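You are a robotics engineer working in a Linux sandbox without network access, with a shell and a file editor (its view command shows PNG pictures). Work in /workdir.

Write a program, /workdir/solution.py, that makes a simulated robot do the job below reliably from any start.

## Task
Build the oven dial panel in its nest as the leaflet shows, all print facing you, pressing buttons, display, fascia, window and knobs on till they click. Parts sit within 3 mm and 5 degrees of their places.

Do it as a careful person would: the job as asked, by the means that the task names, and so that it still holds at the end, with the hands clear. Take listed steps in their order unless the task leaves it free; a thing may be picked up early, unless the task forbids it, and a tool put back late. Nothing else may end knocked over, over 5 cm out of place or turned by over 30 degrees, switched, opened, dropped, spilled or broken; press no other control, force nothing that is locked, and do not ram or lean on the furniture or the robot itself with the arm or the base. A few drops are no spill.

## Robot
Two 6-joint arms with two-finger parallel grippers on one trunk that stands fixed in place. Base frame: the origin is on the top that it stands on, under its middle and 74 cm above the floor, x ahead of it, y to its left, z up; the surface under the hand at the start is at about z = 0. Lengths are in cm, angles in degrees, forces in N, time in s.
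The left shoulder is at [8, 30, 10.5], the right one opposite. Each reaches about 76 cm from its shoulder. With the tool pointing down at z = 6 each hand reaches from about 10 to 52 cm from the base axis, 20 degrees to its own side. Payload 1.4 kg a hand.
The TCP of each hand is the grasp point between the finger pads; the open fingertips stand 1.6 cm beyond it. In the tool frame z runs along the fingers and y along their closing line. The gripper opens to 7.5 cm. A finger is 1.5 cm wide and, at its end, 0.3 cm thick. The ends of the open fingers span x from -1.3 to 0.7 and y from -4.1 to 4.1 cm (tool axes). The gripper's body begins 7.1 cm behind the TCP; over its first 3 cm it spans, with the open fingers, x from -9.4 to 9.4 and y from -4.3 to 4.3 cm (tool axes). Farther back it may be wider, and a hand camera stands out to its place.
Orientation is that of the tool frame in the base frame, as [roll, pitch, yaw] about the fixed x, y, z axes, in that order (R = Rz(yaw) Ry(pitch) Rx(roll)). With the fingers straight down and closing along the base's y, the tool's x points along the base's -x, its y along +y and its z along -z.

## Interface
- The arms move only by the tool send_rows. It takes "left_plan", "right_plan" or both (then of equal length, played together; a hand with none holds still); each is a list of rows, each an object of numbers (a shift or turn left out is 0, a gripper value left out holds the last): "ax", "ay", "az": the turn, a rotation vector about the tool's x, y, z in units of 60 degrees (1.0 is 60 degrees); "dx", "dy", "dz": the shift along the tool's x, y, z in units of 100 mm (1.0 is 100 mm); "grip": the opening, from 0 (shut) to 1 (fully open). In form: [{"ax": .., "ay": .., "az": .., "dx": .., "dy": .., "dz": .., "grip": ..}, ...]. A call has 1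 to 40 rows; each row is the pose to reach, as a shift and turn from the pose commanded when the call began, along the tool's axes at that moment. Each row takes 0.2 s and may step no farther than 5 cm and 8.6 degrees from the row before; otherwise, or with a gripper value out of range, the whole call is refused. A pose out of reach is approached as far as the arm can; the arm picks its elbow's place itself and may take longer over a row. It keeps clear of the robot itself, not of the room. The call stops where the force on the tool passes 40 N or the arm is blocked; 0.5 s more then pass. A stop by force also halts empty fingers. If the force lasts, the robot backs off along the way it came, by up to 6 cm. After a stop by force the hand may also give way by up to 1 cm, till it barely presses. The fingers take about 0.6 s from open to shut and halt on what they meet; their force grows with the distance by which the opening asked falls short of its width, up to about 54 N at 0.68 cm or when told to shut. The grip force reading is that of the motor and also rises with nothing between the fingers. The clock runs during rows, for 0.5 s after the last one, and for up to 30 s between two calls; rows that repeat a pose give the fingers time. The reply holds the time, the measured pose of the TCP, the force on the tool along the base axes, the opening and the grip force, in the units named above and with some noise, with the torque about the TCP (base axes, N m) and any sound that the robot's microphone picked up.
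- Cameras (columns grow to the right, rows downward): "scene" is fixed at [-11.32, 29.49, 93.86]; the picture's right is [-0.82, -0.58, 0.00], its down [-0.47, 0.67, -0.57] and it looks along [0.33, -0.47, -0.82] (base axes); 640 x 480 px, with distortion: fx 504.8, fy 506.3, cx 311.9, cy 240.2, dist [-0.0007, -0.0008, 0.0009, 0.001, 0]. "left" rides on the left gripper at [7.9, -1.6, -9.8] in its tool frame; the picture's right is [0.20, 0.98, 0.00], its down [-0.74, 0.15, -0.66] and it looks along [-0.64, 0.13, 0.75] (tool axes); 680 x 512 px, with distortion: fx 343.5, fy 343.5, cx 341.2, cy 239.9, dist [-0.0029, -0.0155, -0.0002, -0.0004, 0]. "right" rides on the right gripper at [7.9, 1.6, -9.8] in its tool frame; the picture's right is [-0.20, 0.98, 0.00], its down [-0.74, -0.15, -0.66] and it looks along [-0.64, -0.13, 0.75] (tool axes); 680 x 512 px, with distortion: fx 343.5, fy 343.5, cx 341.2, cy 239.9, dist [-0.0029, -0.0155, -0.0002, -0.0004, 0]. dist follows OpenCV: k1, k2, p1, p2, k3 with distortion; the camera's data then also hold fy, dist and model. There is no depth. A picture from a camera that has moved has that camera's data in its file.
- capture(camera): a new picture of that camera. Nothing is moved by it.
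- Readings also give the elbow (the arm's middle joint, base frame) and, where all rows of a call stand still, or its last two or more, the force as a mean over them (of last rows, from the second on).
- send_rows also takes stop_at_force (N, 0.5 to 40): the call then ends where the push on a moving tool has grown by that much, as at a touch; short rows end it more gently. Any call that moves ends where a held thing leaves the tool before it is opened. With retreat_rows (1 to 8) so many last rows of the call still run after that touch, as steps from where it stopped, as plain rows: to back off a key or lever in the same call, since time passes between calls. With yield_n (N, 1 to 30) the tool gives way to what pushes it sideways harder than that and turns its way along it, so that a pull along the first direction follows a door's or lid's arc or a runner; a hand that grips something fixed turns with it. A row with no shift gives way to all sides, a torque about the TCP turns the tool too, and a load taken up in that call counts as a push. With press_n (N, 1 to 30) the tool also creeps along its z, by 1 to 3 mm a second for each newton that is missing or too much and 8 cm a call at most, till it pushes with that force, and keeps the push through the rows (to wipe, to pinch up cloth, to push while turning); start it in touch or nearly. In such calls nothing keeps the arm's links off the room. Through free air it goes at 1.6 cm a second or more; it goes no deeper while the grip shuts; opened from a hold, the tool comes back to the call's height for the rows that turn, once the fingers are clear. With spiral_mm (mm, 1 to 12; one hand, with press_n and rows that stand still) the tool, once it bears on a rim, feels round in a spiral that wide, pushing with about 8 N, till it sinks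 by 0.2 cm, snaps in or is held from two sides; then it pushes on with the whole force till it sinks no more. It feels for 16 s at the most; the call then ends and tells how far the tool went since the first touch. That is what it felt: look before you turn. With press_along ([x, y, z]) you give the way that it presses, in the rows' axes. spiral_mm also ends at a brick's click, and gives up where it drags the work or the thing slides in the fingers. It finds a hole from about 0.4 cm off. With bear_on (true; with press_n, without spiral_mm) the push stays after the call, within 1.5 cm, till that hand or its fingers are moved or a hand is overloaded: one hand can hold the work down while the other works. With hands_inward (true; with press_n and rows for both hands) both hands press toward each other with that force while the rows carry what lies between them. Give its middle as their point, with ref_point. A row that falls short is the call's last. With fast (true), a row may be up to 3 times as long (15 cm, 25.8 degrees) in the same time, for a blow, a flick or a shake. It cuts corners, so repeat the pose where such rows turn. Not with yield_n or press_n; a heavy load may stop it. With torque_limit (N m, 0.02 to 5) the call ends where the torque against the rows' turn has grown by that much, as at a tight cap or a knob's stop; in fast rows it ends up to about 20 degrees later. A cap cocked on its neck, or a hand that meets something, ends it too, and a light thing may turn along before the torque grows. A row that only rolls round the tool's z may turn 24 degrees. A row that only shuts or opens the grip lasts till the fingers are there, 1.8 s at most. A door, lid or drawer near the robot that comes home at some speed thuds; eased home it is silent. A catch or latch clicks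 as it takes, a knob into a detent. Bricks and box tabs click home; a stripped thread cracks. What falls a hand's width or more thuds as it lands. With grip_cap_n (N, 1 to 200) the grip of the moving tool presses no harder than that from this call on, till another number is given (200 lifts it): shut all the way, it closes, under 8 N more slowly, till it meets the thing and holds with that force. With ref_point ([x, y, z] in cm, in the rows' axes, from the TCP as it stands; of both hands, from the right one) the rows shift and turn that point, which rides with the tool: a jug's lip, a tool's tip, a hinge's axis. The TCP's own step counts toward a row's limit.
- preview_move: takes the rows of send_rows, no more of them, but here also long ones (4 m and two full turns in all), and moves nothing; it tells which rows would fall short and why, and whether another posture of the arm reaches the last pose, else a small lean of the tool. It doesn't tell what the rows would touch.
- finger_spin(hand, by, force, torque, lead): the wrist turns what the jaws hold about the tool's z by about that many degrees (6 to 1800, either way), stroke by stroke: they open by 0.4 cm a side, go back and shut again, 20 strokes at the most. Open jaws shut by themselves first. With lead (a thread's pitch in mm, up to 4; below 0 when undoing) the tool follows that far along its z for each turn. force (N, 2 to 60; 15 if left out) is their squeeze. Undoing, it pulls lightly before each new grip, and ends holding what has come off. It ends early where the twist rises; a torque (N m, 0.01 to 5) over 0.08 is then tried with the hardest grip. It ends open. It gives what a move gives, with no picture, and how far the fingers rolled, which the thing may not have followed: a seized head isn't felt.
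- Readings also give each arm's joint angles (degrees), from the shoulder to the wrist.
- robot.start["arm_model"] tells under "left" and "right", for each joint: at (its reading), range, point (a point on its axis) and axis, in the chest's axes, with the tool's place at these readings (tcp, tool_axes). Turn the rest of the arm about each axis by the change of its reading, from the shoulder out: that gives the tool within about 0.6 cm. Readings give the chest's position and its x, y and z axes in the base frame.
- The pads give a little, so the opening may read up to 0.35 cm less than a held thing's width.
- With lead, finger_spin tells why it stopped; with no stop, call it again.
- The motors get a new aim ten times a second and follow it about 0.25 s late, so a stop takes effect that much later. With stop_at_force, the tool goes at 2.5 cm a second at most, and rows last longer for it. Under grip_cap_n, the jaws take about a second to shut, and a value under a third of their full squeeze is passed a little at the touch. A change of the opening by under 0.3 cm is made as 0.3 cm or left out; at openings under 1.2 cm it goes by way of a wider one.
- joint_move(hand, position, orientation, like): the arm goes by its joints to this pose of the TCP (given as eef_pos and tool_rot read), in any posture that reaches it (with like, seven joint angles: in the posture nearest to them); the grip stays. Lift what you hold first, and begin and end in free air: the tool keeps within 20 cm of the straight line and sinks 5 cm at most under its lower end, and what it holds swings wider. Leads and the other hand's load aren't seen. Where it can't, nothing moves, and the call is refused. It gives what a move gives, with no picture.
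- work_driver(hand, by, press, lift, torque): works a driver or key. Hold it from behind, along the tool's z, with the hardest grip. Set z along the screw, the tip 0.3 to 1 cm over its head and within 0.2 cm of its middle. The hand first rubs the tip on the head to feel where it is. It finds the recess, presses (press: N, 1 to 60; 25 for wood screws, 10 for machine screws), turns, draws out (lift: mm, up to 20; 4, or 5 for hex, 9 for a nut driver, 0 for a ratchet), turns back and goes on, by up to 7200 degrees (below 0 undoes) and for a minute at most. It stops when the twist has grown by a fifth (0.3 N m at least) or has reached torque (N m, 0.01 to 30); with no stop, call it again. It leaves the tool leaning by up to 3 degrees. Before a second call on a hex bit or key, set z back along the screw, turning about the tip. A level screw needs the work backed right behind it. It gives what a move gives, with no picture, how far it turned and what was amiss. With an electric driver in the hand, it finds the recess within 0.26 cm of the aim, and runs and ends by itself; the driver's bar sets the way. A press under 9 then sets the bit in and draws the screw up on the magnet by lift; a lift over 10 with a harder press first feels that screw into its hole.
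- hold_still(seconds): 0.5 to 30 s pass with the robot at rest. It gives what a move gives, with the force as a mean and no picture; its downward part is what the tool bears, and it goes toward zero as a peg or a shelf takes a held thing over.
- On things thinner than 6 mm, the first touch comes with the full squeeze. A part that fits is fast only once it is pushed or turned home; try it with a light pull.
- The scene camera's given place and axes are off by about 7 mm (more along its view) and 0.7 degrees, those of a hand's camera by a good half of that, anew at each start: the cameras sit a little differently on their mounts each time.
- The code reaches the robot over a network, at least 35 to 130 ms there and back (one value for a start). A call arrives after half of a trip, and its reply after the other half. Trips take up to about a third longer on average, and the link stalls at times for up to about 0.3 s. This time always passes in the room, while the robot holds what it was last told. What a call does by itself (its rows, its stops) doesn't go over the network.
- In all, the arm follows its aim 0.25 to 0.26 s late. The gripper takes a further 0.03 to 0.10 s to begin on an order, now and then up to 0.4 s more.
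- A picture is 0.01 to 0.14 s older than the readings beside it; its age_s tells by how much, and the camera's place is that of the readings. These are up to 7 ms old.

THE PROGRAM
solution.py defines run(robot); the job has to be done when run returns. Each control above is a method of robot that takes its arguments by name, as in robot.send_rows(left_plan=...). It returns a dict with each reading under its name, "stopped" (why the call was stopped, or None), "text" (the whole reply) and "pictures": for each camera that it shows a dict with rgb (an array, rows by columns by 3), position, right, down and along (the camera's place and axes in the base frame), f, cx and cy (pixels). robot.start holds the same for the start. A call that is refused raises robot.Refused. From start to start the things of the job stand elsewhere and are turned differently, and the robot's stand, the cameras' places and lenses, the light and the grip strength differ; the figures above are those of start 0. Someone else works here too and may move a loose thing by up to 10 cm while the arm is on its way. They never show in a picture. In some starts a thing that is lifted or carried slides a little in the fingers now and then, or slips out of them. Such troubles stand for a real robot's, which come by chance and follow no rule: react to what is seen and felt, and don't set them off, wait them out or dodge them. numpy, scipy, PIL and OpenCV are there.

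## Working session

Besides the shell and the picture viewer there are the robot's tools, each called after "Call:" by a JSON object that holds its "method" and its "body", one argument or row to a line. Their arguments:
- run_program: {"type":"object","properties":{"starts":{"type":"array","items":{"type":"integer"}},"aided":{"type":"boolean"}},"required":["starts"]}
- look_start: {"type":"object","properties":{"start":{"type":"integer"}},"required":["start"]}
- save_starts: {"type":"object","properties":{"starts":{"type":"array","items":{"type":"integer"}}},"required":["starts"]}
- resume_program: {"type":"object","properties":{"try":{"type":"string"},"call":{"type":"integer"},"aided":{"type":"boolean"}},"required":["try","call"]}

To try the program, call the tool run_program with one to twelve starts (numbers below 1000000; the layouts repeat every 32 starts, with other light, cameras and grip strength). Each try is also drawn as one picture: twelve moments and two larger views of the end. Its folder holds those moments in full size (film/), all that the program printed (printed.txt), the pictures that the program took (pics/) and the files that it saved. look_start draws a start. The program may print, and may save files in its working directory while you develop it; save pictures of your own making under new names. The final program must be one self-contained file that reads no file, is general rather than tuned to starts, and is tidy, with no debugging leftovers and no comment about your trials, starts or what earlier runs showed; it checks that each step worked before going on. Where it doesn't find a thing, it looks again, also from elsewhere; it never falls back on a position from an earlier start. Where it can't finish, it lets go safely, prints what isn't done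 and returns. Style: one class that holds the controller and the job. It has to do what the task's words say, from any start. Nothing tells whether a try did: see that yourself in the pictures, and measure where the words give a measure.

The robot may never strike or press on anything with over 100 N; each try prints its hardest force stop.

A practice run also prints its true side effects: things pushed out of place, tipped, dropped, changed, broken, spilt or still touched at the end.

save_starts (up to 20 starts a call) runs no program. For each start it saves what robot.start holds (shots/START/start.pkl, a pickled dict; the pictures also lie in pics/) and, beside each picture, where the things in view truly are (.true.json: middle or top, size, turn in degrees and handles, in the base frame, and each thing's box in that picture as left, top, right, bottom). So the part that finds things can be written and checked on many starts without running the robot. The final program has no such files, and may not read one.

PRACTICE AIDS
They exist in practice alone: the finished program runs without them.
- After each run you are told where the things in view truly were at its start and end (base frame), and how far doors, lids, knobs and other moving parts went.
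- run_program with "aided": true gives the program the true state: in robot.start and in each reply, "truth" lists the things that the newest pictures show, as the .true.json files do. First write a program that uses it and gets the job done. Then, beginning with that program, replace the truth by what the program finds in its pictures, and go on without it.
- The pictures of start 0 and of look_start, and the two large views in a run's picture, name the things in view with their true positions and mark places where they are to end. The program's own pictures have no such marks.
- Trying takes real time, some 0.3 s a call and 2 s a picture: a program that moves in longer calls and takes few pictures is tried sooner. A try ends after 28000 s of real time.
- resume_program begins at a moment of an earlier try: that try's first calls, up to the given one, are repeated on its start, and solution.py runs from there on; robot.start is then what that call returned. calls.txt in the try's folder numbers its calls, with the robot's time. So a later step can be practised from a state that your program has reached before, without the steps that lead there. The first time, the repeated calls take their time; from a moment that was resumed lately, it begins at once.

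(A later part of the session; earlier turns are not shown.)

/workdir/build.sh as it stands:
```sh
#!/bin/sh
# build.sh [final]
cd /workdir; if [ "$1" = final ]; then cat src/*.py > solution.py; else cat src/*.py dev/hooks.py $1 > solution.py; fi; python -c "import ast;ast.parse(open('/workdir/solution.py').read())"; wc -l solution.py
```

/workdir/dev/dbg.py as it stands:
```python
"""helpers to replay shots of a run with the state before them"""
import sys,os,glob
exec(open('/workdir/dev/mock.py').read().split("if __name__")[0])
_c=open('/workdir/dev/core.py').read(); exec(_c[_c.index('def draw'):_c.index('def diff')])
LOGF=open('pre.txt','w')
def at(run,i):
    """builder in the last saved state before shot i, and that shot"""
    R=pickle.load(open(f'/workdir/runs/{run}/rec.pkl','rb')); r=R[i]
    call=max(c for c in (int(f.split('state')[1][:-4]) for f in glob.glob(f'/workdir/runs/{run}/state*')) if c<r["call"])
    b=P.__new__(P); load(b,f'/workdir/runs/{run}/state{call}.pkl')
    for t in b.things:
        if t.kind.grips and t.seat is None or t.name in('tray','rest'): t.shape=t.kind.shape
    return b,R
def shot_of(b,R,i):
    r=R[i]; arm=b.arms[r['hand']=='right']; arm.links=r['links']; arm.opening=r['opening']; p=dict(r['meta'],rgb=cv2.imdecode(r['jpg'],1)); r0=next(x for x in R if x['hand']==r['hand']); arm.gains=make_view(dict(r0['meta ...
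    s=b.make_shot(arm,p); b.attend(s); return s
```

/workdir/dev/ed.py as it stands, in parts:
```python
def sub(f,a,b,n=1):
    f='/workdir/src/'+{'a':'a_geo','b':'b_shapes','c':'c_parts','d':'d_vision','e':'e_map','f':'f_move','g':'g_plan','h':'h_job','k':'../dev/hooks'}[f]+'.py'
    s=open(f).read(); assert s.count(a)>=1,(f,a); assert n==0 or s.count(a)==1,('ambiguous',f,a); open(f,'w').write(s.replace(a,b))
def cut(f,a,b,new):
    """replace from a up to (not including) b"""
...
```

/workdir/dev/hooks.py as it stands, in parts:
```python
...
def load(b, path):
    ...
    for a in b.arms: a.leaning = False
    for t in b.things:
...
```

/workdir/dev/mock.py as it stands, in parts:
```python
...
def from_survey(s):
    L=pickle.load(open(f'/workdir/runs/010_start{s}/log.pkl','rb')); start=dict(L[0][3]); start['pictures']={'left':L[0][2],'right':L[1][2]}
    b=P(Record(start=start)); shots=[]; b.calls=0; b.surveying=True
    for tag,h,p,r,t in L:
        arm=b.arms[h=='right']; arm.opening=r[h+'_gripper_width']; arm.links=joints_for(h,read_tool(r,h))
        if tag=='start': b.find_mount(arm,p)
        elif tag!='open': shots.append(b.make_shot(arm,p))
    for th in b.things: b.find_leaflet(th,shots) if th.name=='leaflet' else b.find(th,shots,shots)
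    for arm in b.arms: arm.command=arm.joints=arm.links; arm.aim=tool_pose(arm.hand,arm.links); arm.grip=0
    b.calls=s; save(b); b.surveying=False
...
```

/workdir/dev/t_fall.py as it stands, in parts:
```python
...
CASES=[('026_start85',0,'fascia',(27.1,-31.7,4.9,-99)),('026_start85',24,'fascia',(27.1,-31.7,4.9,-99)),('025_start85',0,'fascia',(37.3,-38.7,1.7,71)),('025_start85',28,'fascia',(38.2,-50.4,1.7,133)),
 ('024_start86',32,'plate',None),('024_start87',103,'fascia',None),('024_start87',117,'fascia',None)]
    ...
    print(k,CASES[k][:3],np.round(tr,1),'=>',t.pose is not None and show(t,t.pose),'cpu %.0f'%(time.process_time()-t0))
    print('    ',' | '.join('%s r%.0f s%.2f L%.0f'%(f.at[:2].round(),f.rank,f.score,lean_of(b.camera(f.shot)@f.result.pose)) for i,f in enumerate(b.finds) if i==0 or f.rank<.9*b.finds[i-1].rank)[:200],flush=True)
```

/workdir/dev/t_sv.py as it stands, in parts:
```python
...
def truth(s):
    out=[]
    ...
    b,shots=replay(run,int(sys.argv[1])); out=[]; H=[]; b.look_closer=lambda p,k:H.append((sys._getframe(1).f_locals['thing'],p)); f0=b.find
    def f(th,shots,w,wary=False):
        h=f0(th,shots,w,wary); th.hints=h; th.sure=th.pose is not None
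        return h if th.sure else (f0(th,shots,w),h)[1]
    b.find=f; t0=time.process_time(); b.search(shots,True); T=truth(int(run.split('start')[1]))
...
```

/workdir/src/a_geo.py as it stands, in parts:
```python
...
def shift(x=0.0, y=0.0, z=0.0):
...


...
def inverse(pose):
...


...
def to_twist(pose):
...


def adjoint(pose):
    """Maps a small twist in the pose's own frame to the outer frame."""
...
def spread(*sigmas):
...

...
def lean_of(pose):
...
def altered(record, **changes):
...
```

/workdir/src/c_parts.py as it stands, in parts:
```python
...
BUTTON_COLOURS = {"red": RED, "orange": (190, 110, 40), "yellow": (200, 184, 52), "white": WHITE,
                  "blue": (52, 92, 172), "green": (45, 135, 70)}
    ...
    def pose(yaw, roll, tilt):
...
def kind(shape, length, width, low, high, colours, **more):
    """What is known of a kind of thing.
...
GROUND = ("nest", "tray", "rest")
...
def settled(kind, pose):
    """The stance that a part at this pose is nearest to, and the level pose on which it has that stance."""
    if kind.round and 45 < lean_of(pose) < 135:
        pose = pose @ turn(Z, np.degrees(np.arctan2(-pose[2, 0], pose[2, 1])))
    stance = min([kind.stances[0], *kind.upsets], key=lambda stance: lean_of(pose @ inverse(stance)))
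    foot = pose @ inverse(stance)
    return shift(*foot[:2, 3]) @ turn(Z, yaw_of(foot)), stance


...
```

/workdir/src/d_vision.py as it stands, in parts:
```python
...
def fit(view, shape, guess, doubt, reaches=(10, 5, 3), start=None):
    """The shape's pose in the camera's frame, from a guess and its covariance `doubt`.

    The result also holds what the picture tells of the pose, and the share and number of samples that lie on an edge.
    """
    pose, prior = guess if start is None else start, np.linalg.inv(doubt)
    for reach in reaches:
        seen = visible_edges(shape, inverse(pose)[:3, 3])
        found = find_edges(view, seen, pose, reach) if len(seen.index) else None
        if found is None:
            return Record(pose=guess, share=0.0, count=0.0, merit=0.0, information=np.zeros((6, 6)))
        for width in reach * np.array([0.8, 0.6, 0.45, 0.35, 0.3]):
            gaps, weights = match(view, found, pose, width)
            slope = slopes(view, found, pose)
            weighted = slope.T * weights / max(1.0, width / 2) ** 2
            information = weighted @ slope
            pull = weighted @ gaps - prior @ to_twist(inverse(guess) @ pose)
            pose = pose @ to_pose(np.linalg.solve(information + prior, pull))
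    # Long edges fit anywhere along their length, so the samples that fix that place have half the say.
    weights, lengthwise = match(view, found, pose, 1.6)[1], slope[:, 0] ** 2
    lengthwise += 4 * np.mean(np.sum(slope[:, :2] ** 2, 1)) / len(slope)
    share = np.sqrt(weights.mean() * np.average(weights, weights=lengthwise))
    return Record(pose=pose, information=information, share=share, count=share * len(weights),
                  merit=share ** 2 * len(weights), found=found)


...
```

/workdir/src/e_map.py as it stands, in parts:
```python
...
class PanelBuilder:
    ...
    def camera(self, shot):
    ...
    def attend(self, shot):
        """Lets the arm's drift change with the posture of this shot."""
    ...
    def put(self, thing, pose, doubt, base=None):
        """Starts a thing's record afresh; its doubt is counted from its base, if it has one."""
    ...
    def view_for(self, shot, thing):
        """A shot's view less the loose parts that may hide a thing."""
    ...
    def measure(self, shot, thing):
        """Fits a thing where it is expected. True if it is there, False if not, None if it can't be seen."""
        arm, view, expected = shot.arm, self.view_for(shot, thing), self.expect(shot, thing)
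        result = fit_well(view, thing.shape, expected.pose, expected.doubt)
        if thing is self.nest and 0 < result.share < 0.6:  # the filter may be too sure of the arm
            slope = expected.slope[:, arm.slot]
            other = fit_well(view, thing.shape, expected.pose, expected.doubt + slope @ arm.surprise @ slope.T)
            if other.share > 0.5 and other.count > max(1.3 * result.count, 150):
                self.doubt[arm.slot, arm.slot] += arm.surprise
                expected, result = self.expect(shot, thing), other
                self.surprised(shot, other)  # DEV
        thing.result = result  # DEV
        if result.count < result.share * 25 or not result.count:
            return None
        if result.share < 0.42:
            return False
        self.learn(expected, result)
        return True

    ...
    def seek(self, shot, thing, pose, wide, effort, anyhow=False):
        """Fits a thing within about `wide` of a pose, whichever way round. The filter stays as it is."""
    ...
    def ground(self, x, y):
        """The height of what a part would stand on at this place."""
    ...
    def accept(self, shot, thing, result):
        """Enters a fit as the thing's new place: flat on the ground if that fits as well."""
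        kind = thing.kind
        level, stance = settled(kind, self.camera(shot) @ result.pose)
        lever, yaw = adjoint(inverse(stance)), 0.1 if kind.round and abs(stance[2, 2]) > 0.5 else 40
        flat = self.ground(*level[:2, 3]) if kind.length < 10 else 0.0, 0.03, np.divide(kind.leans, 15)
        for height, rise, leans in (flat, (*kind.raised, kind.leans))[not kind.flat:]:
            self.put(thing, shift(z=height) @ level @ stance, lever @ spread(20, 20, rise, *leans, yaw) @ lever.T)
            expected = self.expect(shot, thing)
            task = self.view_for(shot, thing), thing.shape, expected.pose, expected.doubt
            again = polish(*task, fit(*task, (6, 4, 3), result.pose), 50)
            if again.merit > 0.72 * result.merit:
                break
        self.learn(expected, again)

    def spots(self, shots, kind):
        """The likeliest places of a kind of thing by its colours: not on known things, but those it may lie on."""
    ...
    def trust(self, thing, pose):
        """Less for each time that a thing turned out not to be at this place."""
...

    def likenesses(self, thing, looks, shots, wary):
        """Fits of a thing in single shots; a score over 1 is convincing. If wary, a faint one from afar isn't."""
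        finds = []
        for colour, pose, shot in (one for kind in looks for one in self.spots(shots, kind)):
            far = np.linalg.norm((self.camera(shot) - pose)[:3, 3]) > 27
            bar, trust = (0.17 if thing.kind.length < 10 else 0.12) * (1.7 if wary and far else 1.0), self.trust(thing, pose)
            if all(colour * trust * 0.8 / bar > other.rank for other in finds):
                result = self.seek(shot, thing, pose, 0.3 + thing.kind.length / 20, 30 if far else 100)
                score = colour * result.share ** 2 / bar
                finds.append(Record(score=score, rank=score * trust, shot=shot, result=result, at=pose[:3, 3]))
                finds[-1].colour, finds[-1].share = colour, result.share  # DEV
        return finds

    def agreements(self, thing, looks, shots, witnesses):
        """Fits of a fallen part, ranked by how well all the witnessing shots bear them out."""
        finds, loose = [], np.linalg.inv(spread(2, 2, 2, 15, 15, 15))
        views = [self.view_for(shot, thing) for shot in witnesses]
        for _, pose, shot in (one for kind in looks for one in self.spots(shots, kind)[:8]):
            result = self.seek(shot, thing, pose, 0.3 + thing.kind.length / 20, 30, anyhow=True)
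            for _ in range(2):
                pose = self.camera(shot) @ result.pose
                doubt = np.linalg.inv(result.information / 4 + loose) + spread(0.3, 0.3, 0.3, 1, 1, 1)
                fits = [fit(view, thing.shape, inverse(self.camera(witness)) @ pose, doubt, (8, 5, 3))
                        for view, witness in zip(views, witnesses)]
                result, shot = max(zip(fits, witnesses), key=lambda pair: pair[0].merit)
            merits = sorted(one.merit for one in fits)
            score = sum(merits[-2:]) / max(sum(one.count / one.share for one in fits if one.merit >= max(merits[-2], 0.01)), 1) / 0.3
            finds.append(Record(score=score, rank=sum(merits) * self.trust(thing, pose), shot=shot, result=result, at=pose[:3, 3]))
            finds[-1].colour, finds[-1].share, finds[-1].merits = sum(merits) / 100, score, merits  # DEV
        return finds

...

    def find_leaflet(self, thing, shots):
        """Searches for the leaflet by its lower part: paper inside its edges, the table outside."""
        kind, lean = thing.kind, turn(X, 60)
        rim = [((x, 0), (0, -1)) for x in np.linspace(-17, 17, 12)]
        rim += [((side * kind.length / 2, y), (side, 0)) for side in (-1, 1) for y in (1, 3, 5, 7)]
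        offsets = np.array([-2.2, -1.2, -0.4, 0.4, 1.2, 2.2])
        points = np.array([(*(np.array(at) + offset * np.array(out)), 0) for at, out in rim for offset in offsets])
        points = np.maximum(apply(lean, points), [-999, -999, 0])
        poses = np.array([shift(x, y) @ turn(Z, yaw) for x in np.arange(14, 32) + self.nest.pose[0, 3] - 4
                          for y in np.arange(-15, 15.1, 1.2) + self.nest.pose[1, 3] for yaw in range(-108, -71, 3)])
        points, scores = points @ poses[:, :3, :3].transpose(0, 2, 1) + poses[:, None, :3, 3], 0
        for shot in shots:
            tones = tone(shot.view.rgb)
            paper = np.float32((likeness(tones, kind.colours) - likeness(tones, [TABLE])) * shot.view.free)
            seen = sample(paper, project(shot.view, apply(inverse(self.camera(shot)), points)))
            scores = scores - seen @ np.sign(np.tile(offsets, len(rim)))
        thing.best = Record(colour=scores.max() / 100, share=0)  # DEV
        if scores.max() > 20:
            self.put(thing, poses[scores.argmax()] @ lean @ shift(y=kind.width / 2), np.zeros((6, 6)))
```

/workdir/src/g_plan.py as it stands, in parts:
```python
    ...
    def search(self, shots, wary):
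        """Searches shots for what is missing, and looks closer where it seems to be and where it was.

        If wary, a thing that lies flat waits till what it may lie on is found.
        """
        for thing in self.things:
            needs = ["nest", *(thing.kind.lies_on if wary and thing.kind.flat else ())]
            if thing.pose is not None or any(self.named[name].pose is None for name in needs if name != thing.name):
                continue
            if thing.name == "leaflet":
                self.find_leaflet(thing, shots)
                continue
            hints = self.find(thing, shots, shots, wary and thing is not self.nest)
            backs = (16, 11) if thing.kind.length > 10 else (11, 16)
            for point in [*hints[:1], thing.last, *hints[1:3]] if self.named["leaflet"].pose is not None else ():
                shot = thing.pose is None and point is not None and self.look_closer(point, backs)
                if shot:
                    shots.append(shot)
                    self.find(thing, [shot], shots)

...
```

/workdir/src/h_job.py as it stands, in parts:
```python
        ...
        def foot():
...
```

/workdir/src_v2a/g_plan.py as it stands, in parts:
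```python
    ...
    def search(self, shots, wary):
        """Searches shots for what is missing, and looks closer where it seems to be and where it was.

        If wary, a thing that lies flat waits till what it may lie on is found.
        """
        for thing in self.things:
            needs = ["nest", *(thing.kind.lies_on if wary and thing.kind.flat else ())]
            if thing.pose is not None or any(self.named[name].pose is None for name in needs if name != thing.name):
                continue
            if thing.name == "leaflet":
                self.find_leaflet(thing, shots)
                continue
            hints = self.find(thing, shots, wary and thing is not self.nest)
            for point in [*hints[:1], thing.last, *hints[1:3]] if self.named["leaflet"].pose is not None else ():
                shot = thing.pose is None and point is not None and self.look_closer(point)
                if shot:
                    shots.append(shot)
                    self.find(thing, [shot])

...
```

```bash
cd /workdir/dev && cat > /tmp/e2.py <<'EOF'
from ed import *
cut('e','''            merits = sorted(one.merit for one in fits)''','''        return finds

    def find(self''','''            share = sum(one.count for one in fits) / max(sum(one.samples for one in fits), 1)
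            rank = sum(one.merit for one in fits) * self.trust(thing, pose)
            finds.append(Record(score=share / 0.45, rank=rank, shot=shot, result=result, at=pose[:3, 3]))
            finds[-1].colour, finds[-1].share, finds[-1].fits = rank / 100, share, fits  # DEV
''')
sub('d','return Record(pose=guess, share=0.0, count=0.0, merit=0.0,','return Record(pose=guess, samples=0, share=0.0, count=0.0, merit=0.0,')
sub('d','''information=information, share=share, count=share * len(weights),
                  merit''','''information=information, samples=len(weights), share=share, count=share * len(weights),
                  merit''')
sub('e','''        if result.count < result.share * 25 or not result.count:''','''        if result.samples < 25:''')
cut('e','''        kind = thing.kind
        level, stance = settled''','''            self.put(thing, shift(z=height) @ level''','''        kind, pose = thing.kind, self.camera(shot) @ result.pose
        level, stance = settled(kind, pose)
        lever, yaw = adjoint(inverse(stance)), 0.1 if kind.round and abs(stance[2, 2]) > 0.5 else 40
        flat = self.ground(*level[:2, 3]) if kind.length < 10 else 0.0, 0.03, np.divide(kind.leans, 15)
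        askew = np.abs(to_twist(inverse(shift(z=flat[0]) @ level) @ pose @ inverse(stance)))[2:5].max(initial=0)
        for height, rise, leans in (flat, (*kind.raised, kind.leans))[not kind.flat or kind.fallen and askew:]:
''')
sub('e','''        askew = np.abs(to_twist(inverse(shift(z=flat[0]) @ level) @ pose @ inverse(stance)))[2:5].max(initial=0)
''','''        foot = pose @ inverse(stance)
        askew = kind.fallen and kind.length > 10 and bool(foot[2, 3] > 0.4 or lean_of(foot) > 4)
''')
sub('e','[not kind.flat or kind.fallen and askew:]','[askew or not kind.flat:]')
EOF
PYTHONPATH=. python /tmp/e2.py; cd ..; ./build.sh; cd dev; cat > cases.py <<'EOF'
for s in (5,10,15,16):
    n0,TR=pickle.load(open(f'/workdir/runs/023_start{s}/truth.pkl','rb')); T={}
    for tr in TR:
        for x in (tr if isinstance(tr,list) else tr['things']): T[x['name']]=x
    CASES+=[(f'023_start{s}',n0,n,(*T[k]['centre'],T[k]['yaw'],T[k]['tilt'])) for n,k in [(c,c+' button') for c in BUTTON_COLOURS]+[('display','digit display'),('window','display window')] if k in T]
EOF
sed -i "s/'%s r%.0f s%.2f L%.0f'%(f.at\[:2\].round(),f.rank,f.score,/'%s r%.0f s%.2f L%.0f'%(f.at[:2].round(),f.rank,f.share,/; s/\[:200\]/[:110]/" t_fall.py; python -c "
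exec(open('t_fall.py').read().split('def setup')[0])
for i,c in enumerate(CASES[19:],19): print(i,c[0][4:],c[2],c[3][2],c[3][4],end=' | ')"
export OMP_NUM_THREADS=1 OPENBLAS_NUM_THREADS=1; (timeout 560 python t_fall.py 0 3 11 13 19 20 21 22 23 24 25 26 > /tmp/o1.txt 2>&1 & timeout 560 python t_fall.py 6 16 7 43 44 45 46 47 48 49 50 > /tmp/o2.txt 2>&1; wait); cat /tmp/o1.txt /tmp/o2.txt
```

```text
1921 solution.py
19 start5 red 1.3 0 | 20 start5 orange 1.1 90 | 21 start5 yellow 0.7 90 | 22 start5 white 1.3 0 | 23 start5 blue 0.7 90 | 24 start5 green 1.1 90 | 25 start5 display 1.2 170 | 26 start5 window 1.5 19 | 27 start10 red 0.9 0 | 28 start10 orange 0.7 90 | 29 start10 yellow 1.1 90 | 30 start10 white 1.3 0 | 31 start10 blue 0.9 0 | 32 start10 green 1.3 0 | 33 start10 display 0.7 180 | 34 start10 window 1.4 0 | 35 start15 red 0.7 90 | 36 start15 orange 1.3 0 | 37 start15 yellow 0.7 90 | 38 start15 white 1.3 0 | 39 start15 blue 1.3 0 | 40 start15 green 1.3 0 | 41 start15 display 0.6 20 | 42 start16 red 0.7 90 | 43 start16 orange 0.9 0 | 44 start16 yellow 0.9 0 | 45 start16 white 0.9 0 | 46 start16 blue 1.3 180 | 47 start16 green 1.3 0 | 48 start16 display 1.3 8 | 0 ('026_start85', 0, 'fascia') [ 27.1 -31.7   4.9 -99. ] => [ 27.  -31.8   4.8] yaw -99 lean 20 cpu 70
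     [ 26. -32.] r1390 s0.74 L20 | [ 27. -31.] r668 s0.48 L20 | [ 26. -31.] r284 s0.31 L7 | [ 15. -59.] r146 s0.27 
3 ('025_start85', 28, 'fascia') [ 38.2 -50.4   1.7 133. ] => [ 38.  -50.4   1.7] yaw 133 lean 178 cpu 80
     [ 38. -50.] r606 s0.66 L178 | [ 38. -50.] r277 s0.35 L24 | [ 38. -50.] r210 s0.36 L83 | [ 24. -58.] r185 s0.43
11 ('023_start10', 43, 'board') [ 39.   21.1   2.7 -58.    5. ] => [38.9 20.9  2.6] yaw -58 lean 5 cpu 20
     [39. 21.] r570 s0.52 L4 | [33. 31.] r62 s0.14 L1
13 ('023_start15', 45, 'plate') [21.2 50.2  2.2 41.   4. ] => [21.1 50.1  2. ] yaw 41 lean 4 cpu 16
     [21. 50.] r318 s0.62 L5 | [21. 50.] r274 s0.56 L8 | [31. 14.] r40 s0.16 L9 | [55. 77.] r22 s0.17 L12 | [51. 78
19 ('023_start5', 45, 'red') [ 29.5 -50.2   1.3 -89.    0. ] => [23.8 74.   0.7] yaw -1 lean 90 cpu 1
     [25. 65.] r54 s0.75 L89 | [ 30. -49.] r48 s0.47 L4 | [ 30. -49.] r39 s0.32 L174
20 ('023_start5', 45, 'orange') [ 28.7 -44.5   1.1  -5.   90. ] => [ 28.7 -46.6  -0.9] yaw -6 lean 4 cpu 2
     [ 29. -44.] r99 s0.74 L16 | [ 28. -46.] r76 s0.61 L63 | [ 29. -44.] r47 s0.42 L90 | [ 28. -44.] r39 s0.31 L108
21 ('023_start5', 45, 'yellow') [ 37.5 -47.9   0.7 -87.   90. ] => [ 37.8 -47.8   0.5] yaw 93 lean 88 cpu 3
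     [ 38. -48.] r107 s0.79 L80 | [ 31. -43.] r82 s0.68 L86 | [ 35. -37.] r54 s0.38 L66 | [ 37. -48.] r44 s0.42 L10
22 ('023_start5', 45, 'white') [ 27.6 -47.4   1.3 -80.    0. ] => [ 27.7 -47.2   1.3] yaw -3 lean 8 cpu 3
     [ 27. -47.] r111 s0.78 L12 | [33. -7.] r36 s0.41 L171 | [ 30. -53.] r28 s0.44 L7 | [22. -3.] r21 s0.21 L134
23 ('023_start5', 45, 'blue') [ 36.6 -46.4   0.7 -62.   90. ] => [ 34.2 -47.9   5.4] yaw 3 lean 15 cpu 3
     [ 35. -47.] r49 s0.53 L8 | [42. 19.] r16 s0.43 L72 | [39. 23.] r14 s0.24 L74 | [32. 28.] r9 s0.13 L95
24 ('023_start5', 45, 'green') [ 26.1 -40.8   1.1 -79.   90. ] => [ 26.4 -40.8   1.1] yaw 101 lean 90 cpu 2
     [ 27. -41.] r89 s0.64 L88 | [ 25. -41.] r39 s0.40 L87 | [46. 25.] r28 s0.56 L83 | [45. 20.] r16 s0.37 L99
25 ('023_start5', 45, 'display') [ 35.4 -18.8   1.2 134.  170. ] => [ 35.7 -18.5   0.7] yaw 133 lean 180 cpu 23
     [ 35. -19.] r145 s0.80 L167 | [ 36. -20.] r57 s0.43 L164 | [40. 20.] r47 s0.54 L133 | [30.  5.] r39 s0.32 L100
26 ('023_start5', 45, 'window') [ 40.8  19.6   1.5 -72.   19. ] => [40.4 19.7  0.7] yaw 108 lean 0 cpu 3
     [41. 20.] r300 s0.97 L17 | [41. 20.] r236 s0.85 L15 | [ 22. -43.] r45 s0.30 L64 | [ 24. -34.] r31 s0.28 L75 | 
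6 ('024_start87', 117, 'fascia') [41.9 -4.1  1.6 94.6  0. ] => [41.8 -4.1  1.6] yaw 95 lean 0 cpu 62
     [42. -4.] r745 s0.73 L2 | [24. -4.] r260 s0.45 L94 | [20. -6.] r148 s0.36 L97 | [41.  8.] r119 s0.24 L1 | [21.
16 ('023_start16', 46, 'plate') [  32.2   45.1    3.2 -116.    18. ] => [32.  45.2  3. ] yaw -116 lean 22 cpu 15
     [32. 45.] r274 s0.50 L18 | [33. 45.] r112 s0.30 L3 | [30. 24.] r54 s0.16 L36 | [31. 42.] r29 s0.15 L25 | [37. 
7 ('023_start5', 45, 'plate') [ 24.9  17.1   1.6 113.    1. ] => [25.  17.1  1.4] yaw 114 lean 5 cpu 20
     [25. 17.] r496 s0.67 L6 | [25. 17.] r428 s0.62 L6 | [25. 17.] r355 s0.58 L2 | [ 25. -52.] r147 s0.36 L1 | [57.
43 ('023_start16', 46, 'orange') [ 24.1   3.8   0.9 -72.    0. ] => [23.8  3.3 -0.2] yaw 7 lean 13 cpu 1
     [24.  4.] r69 s0.86 L13 | [23.  3.] r52 s0.69 L167
44 ('023_start16', 46, 'yellow') [ 27.8 -19.8   0.9 -47.    0. ] => [ 27.9 -20.    0.9] yaw 4 lean 0 cpu 3
     [ 28. -20.] r138 s0.89 L1 | [ 28. -19.] r108 s0.71 L2 | [ 28. -20.] r60 s0.52 L68 | [33. -5.] r42 s0.53 L70 | 
45 ('023_start16', 46, 'white') [ 26.9   3.    0.9 -11.    0. ] => [26.8  2.7  0.5] yaw 3 lean 10 cpu 3
     [27.  3.] r69 s0.80 L11 | [27.  3.] r53 s0.71 L12 | [ 65. -34.] r36 s0.35 L42 | [32. 30.] r26 s0.28 L54 | [24.
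46 ('023_start16', 46, 'blue') [ 26.6 -14.9   1.3 158.  180. ] => [ 26.7 -15.    1.3] yaw 3 lean 0 cpu 3
     [ 27. -15.] r111 s0.79 L1 | [ 27. -14.] r83 s0.65 L4 | [34. 55.] r30 s0.58 L107 | [35. 65.] r25 s0.53 L88 | [4
47 ('023_start16', 46, 'green') [ 15.9  -0.9   1.3 -58.    0. ] => [15.9 -0.9  1.3] yaw -7 lean 0 cpu 2
     [16. -1.] r105 s0.81 L5 | [16. -1.] r59 s0.52 L27 | [16.  1.] r47 s0.49 L97 | [19. 43.] r34 s0.46 L10
48 ('023_start16', 46, 'display') [ 38.2  46.2   1.3 102.    8. ] => [37.8 46.1  0.9] yaw 102 lean 20 cpu 29
     [38. 46.] r180 s0.56 L17 | [39. 46.] r86 s0.39 L2 | [39. 46.] r68 s0.34 L2 | [28. 36.] r38 s0.23 L75 | [35. 55
Traceback (most recent call last):
  File "/workdir/dev/t_fall.py", line 21, in <module>
    b,shots,t,tr=setup(k); t0=time.process_time(); b.find(t,shots,shots)
                 ~~~~~^^^
  File "/workdir/dev/t_fall.py", line 12, in setup
    run,i,name,tr=CASES[k]; R=pickle.load(open(f'/workdir/runs/{run}/rec.pkl','rb')); calls=sorted(int(f.split('state')[1][:-4]) for f in glob.glob(f'/workdir/runs/{run}/state*'))
                  ~~~~~^^^
IndexError: list index out of range
```

```bash
cd /workdir/dev && cat > /tmp/e2.py <<'EOF'
from ed import *
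cut('e','''    def likenesses(self''','''    def find_leaflet''','''    def likenesses(self, thing, shots, wary):
        """Ranked fits of a thing in single shots. If wary, one from afar has to be good to be sure."""
        kind, finds = thing.kind, []
        for looks in [kind, altered(kind, **kind.askew)] if kind.askew else [kind]:
            for colour, pose, shot in self.spots(shots, looks):
                far, trust = np.linalg.norm((self.camera(shot) - pose)[:3, 3]) > 27, self.trust(thing, pose)
                bar = (0.17 if kind.length < 10 else 0.12) * (1.7 if wary and far else 1.0)
                if all(colour * trust * 0.8 / bar > other.rank for other in finds):
                    result = self.seek(shot, thing, pose, 0.3 + kind.length / 20, 30 if far else 100, kind.fallen)
                    score = colour * result.share ** 2 / bar
                    finds.append(Record(sure=score > 1 and not (far and kind.fallen), rank=score * trust, shot=shot,
                                        result=result, at=pose[:3, 3]))
                    finds[-1].colour, finds[-1].share = colour, result.share  # DEV
        return finds

    def agreements(self, thing, shots):
        """Fits of a long part that has fallen, ranked by how well all the shots bear them out."""
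        finds, loose = [], np.linalg.inv(spread(2, 2, 2, 15, 15, 15))
        views = [self.view_for(shot, thing) for shot in shots]
        for _, pose, shot in self.spots(shots, thing.kind)[:9]:
            result = self.seek(shot, thing, pose, 1.6, 30, True)
            for _ in range(2):
                pose = self.camera(shot) @ result.pose
                doubt = np.linalg.inv(result.information / 4 + loose) + spread(0.3, 0.3, 0.3, 1, 1, 1)
                fits = [fit(view, thing.shape, inverse(self.camera(other)) @ pose, doubt, (8, 5, 3))
                        for view, other in zip(views, shots)]
                result, shot = max(zip(fits, shots), key=lambda pair: pair[0].merit)
            count, samples, merit = np.sum([(one.count, one.samples, one.merit) for one in fits], 0)
            finds.append(Record(sure=count > 0.45 * samples, rank=merit * self.trust(thing, pose), shot=shot,
                                result=result, at=pose[:3, 3]))
            finds[-1].colour, finds[-1].share = merit / 100, count / max(samples, 1)  # DEV
        return finds

    def find(self, thing, shots, wary=False):
        """Searches shots for a thing whose place is unknown, and returns hints of where it may be."""
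        jointly = thing.kind.fallen and thing.kind.length > 10
        finds = self.agreements(thing, shots) if jointly else self.likenesses(thing, shots, wary)
        finds.sort(key=lambda find: -find.rank)
        thing.best = Record(colour=finds[0].colour, share=finds[0].share) if finds else Record(colour=0, share=0)  # DEV
        self.finds = finds  # DEV
        if finds and finds[0].sure:
            self.attend(finds[0].shot)
            self.accept(finds[0].shot, thing, finds[0].result)
            for shot in shots:
                if shot is not finds[0].shot:
                    self.attend(shot)
                    self.measure(shot, thing)
        return [find.at for i, find in enumerate(finds) if all(np.linalg.norm(find.at - other.at) > 5 for other in finds[:i])]

''')
sub('g','self.find(thing, shots, shots, wary and','self.find(thing, shots, wary and')
sub('g','self.find(thing, [shot], shots)','self.find(thing, shots if thing.kind.fallen and thing.kind.length > 10 else [shot])')
sub('e','''askew = kind.fallen and kind.length > 10 and bool(foot[2, 3] > 0.4 or lean_of(foot) > 4)''','''askew = kind.fallen and bool(foot[2, 3] > flat[0] + 0.4 or lean_of(foot) > 2 + 60 / kind.length)''')
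EOF
PYTHONPATH=. python /tmp/e2.py; cd ..; ./build.sh; cd dev; git -C /workdir status >/dev/null 2>&1; python - <<'EOF'
s=open('t_fall.py').read()
s=s.replace("b.find(t,shots,shots)\n","""h=b.find(t,shots)
    if t.kind.length<10:
        R=pickle.load(open(f'/workdir/runs/{CASES[k][0]}/rec.pkl','rb')); i=min(range(CASES[k][1]+24,len(R)),key=lambda i:np.linalg.norm((R[i]['cam']@inverse(R[i]['mount'])@[0,0,11,1])[:2]-tr[:2])); s=shot_of(b,R,i)
        for n in GROUND: b.named[n].pose is not None and b.measure(s,b.named[n])
        print('   hints err',[round(np.hypot(*(x[:2]-tr[:2])),1) for x in h[:3]],end=' '); b.find(t,[s])
""")
s=s.replace("    print('    ',' | '","    if t.kind.length>10: print('    ',' | '")
open('t_fall.py','w').write(s)
s=open('t_sv.py').read()
s=s.replace("def f(th,shots,w,wary=False):","def f(th,shots,wary=False):").replace("f0(th,shots,w,wary)","f0(th,shots,wary)").replace("f0(th,shots,w)","f0(th,shots)"); open('t_sv.py','w').write(s)
s=open('mock.py').read()
s=s.replace("b.find(th,shots,shots)","b.find(th,shots)"); open('mock.py','w').write(s)
EOF
export OMP_NUM_THREADS=1 OPENBLAS_NUM_THREADS=1; (timeout 560 python t_fall.py $(seq 19 33) > /tmp/o1.txt 2>&1 & timeout 560 python t_fall.py $(seq 34 48) > /tmp/o2.txt 2>&1; wait); cat /tmp/o1.txt /tmp/o2.txt | sed "s/('023_start//; s/  */ /g"
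```

```text
1922 solution.py
 hints err [np.float64(0.5)] 19 5', 45, 'red') [ 29.5 -50.2 1.3 -89. 0. ] => [ 30.1 -49.9 0.5] yaw 0 lean 1 cpu 2
 hints err [np.float64(0.1)] 20 5', 45, 'orange') [ 28.7 -44.5 1.1 -5. 90. ] => [ 29. -44.5 1.1] yaw -5 lean 90 cpu 3
 hints err [np.float64(0.5)] 21 5', 45, 'yellow') [ 37.5 -47.9 0.7 -87. 90. ] => [ 36. -37.1 -0.7] yaw -77 lean 81 cpu 2
 hints err [np.float64(0.4)] 22 5', 45, 'white') [ 27.6 -47.4 1.3 -80. 0. ] => [ 29. -51.9 8. ] yaw -60 lean 30 cpu 2
 hints err [np.float64(0.4), np.float64(68.8), np.float64(48.8)] 23 5', 45, 'blue') [ 36.6 -46.4 0.7 -62. 90. ] => [ 37. -46.3 0.7] yaw -61 lean 90 cpu 5
 hints err [np.float64(1.3)] 24 5', 45, 'green') [ 26.1 -40.8 1.1 -79. 90. ] => [ 26.4 -40.7 1.1] yaw -79 lean 90 cpu 3
 hints err [np.float64(0.1), np.float64(26.1), np.float64(42.7)] 25 5', 45, 'display') [ 35.4 -18.8 1.2 134. 170. ] => [ 35.5 -18.8 0.9] yaw 134 lean 172 cpu 34
 hints err [np.float64(0.2)] 26 5', 45, 'window') [ 40.8 19.6 1.5 -72. 19. ] => [40.7 19.5 1.5] yaw 108 lean 18 cpu 2
 hints err [np.float64(0.9)] 27 10', 43, 'red') [ 36.5 -41.5 0.9 -5. 0. ] => [ 36.7 -41.5 0.9] yaw -0 lean 0 cpu 2
 hints err [np.float64(1.6)] 28 10', 43, 'orange') [ 27.6 -34.6 0.7 -75. 90. ] => [ 27.9 -34.3 -0.1] yaw -72 lean 83 cpu 2
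 hints err [np.float64(0.2)] 29 10', 43, 'yellow') [ 29.8 -55.7 1.1 -68. 90. ] => [ 30.1 -55.6 1.1] yaw -67 lean 90 cpu 2
 hints err [np.float64(0.2), np.float64(34.2), np.float64(8.8)] 30 10', 43, 'white') [ 20.6 -50. 1.3 -68. 0. ] => [ 24.2 -55.1 6.3] yaw 30 lean 41 cpu 3
 hints err [np.float64(0.4), np.float64(69.6)] 31 10', 43, 'blue') [ 30.2 -48.3 0.9 -3. 0. ] => [ 30.5 -48.3 0.9] yaw -0 lean 0 cpu 3
 hints err [np.float64(0.4)] 32 10', 43, 'green') [ 18.5 -46.7 1.3 -70. 0. ] => [ 18.5 -46.7 1.3] yaw 0 lean 0 cpu 3
 hints err [np.float64(0.3), np.float64(30.0), np.float64(26.2)] 33 10', 43, 'display') [ 41.7 -20.4 0.7 -137. 180. ] => [ 41.7 -20. -0.1] yaw -137 lean 172 cpu 28
 hints err [np.float64(0.3)] 34 10', 43, 'window') [ 40.8 7.6 1.4 -92. 0. ] => [40.8 7.4 1.4] yaw 88 lean 0 cpu 3
 hints err [np.float64(0.3)] 35 15', 45, 'red') [ 36.6 -29.3 0.7 -90. 90. ] => [ 36.9 -29.2 0.7] yaw -89 lean 90 cpu 2
 hints err [np.float64(0.8)] 36 15', 45, 'orange') [ 24.4 -7.5 1.3 -83. 0. ] => [24.6 -7.5 1.3] yaw 0 lean 0 cpu 2
 hints err [np.float64(1.3)] 37 15', 45, 'yellow') [ 29. -39.2 0.7 -58. 90. ] => [ 29.2 -39.4 0.7] yaw -58 lean 90 cpu 2
 hints err [np.float64(0.3), np.float64(9.6)] 38 15', 45, 'white') [ 28.2 -27.6 1.3 -98. 0. ] => [ 28.4 -27.5 1.3] yaw 0 lean 0 cpu 3
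 hints err [np.float64(0.4), np.float64(65.6), np.float64(75.0)] 39 15', 45, 'blue') [ 23.2 -25.8 1.3 -107. 0. ] => [ 23.4 -24.8 0. ] yaw -0 lean 160 cpu 3
 hints err [np.float64(0.6), np.float64(54.9)] 40 15', 45, 'green') [ 27.3 -15.7 1.3 -111. 0. ] => [ 27.2 -15. 0.5] yaw 3 lean 23 cpu 3
 hints err [np.float64(18.3), np.float64(29.1), np.float64(34.2)] 41 15', 45, 'display') [ 48.1 26.8 0.6 -82. 20. ] => False cpu 46
 hints err [np.float64(1.1)] 42 16', 46, 'red') [ 31.7 -15.2 0.7 -62. 90. ] => [ 31.8 -15.2 0.7] yaw -60 lean 90 cpu 2
 hints err [np.float64(1.0)] 43 16', 46, 'orange') [ 24.1 3.8 0.9 -72. 0. ] => [24.2 3.8 0.9] yaw -0 lean 0 cpu 2
 hints err [np.float64(0.8)] 44 16', 46, 'yellow') [ 27.8 -19.8 0.9 -47. 0. ] => [ 27.8 -19.9 0.9] yaw 0 lean 0 cpu 2
 hints err [np.float64(0.3)] 45 16', 46, 'white') [ 26.9 3. 0.9 -11. 0. ] => [27.5 3.5 0.2] yaw -4 lean 20 cpu 2
 hints err [np.float64(0.4), np.float64(70.8)] 46 16', 46, 'blue') [ 26.6 -14.9 1.3 158. 180. ] => [ 26.3 -14.2 0.7] yaw 4 lean 23 cpu 3
 hints err [np.float64(1.0)] 47 16', 46, 'green') [ 15.9 -0.9 1.3 -58. 0. ] => [15.8 -0.9 1.3] yaw -1 lean 0 cpu 2
 hints err [np.float64(0.3), np.float64(37.5), np.float64(51.3)] 48 16', 46, 'display') [ 38.2 46.2 1.3 102. 8. ] => [38.2 46.1 1.1] yaw 102 lean 8 cpu 61
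```

```bash
cd /workdir; ls; wc -l src/*
```

```text
build.sh
dev
pics
runs
shots
solution.py
src
src_old
src_v1
src_v2a
start0
view
  138 src/a_geo.py
  133 src/b_shapes.py
  245 src/c_parts.py
  248 src/d_vision.py
  346 src/e_map.py
  231 src/f_move.py
  225 src/g_plan.py
  247 src/h_job.py
 1813 total
```

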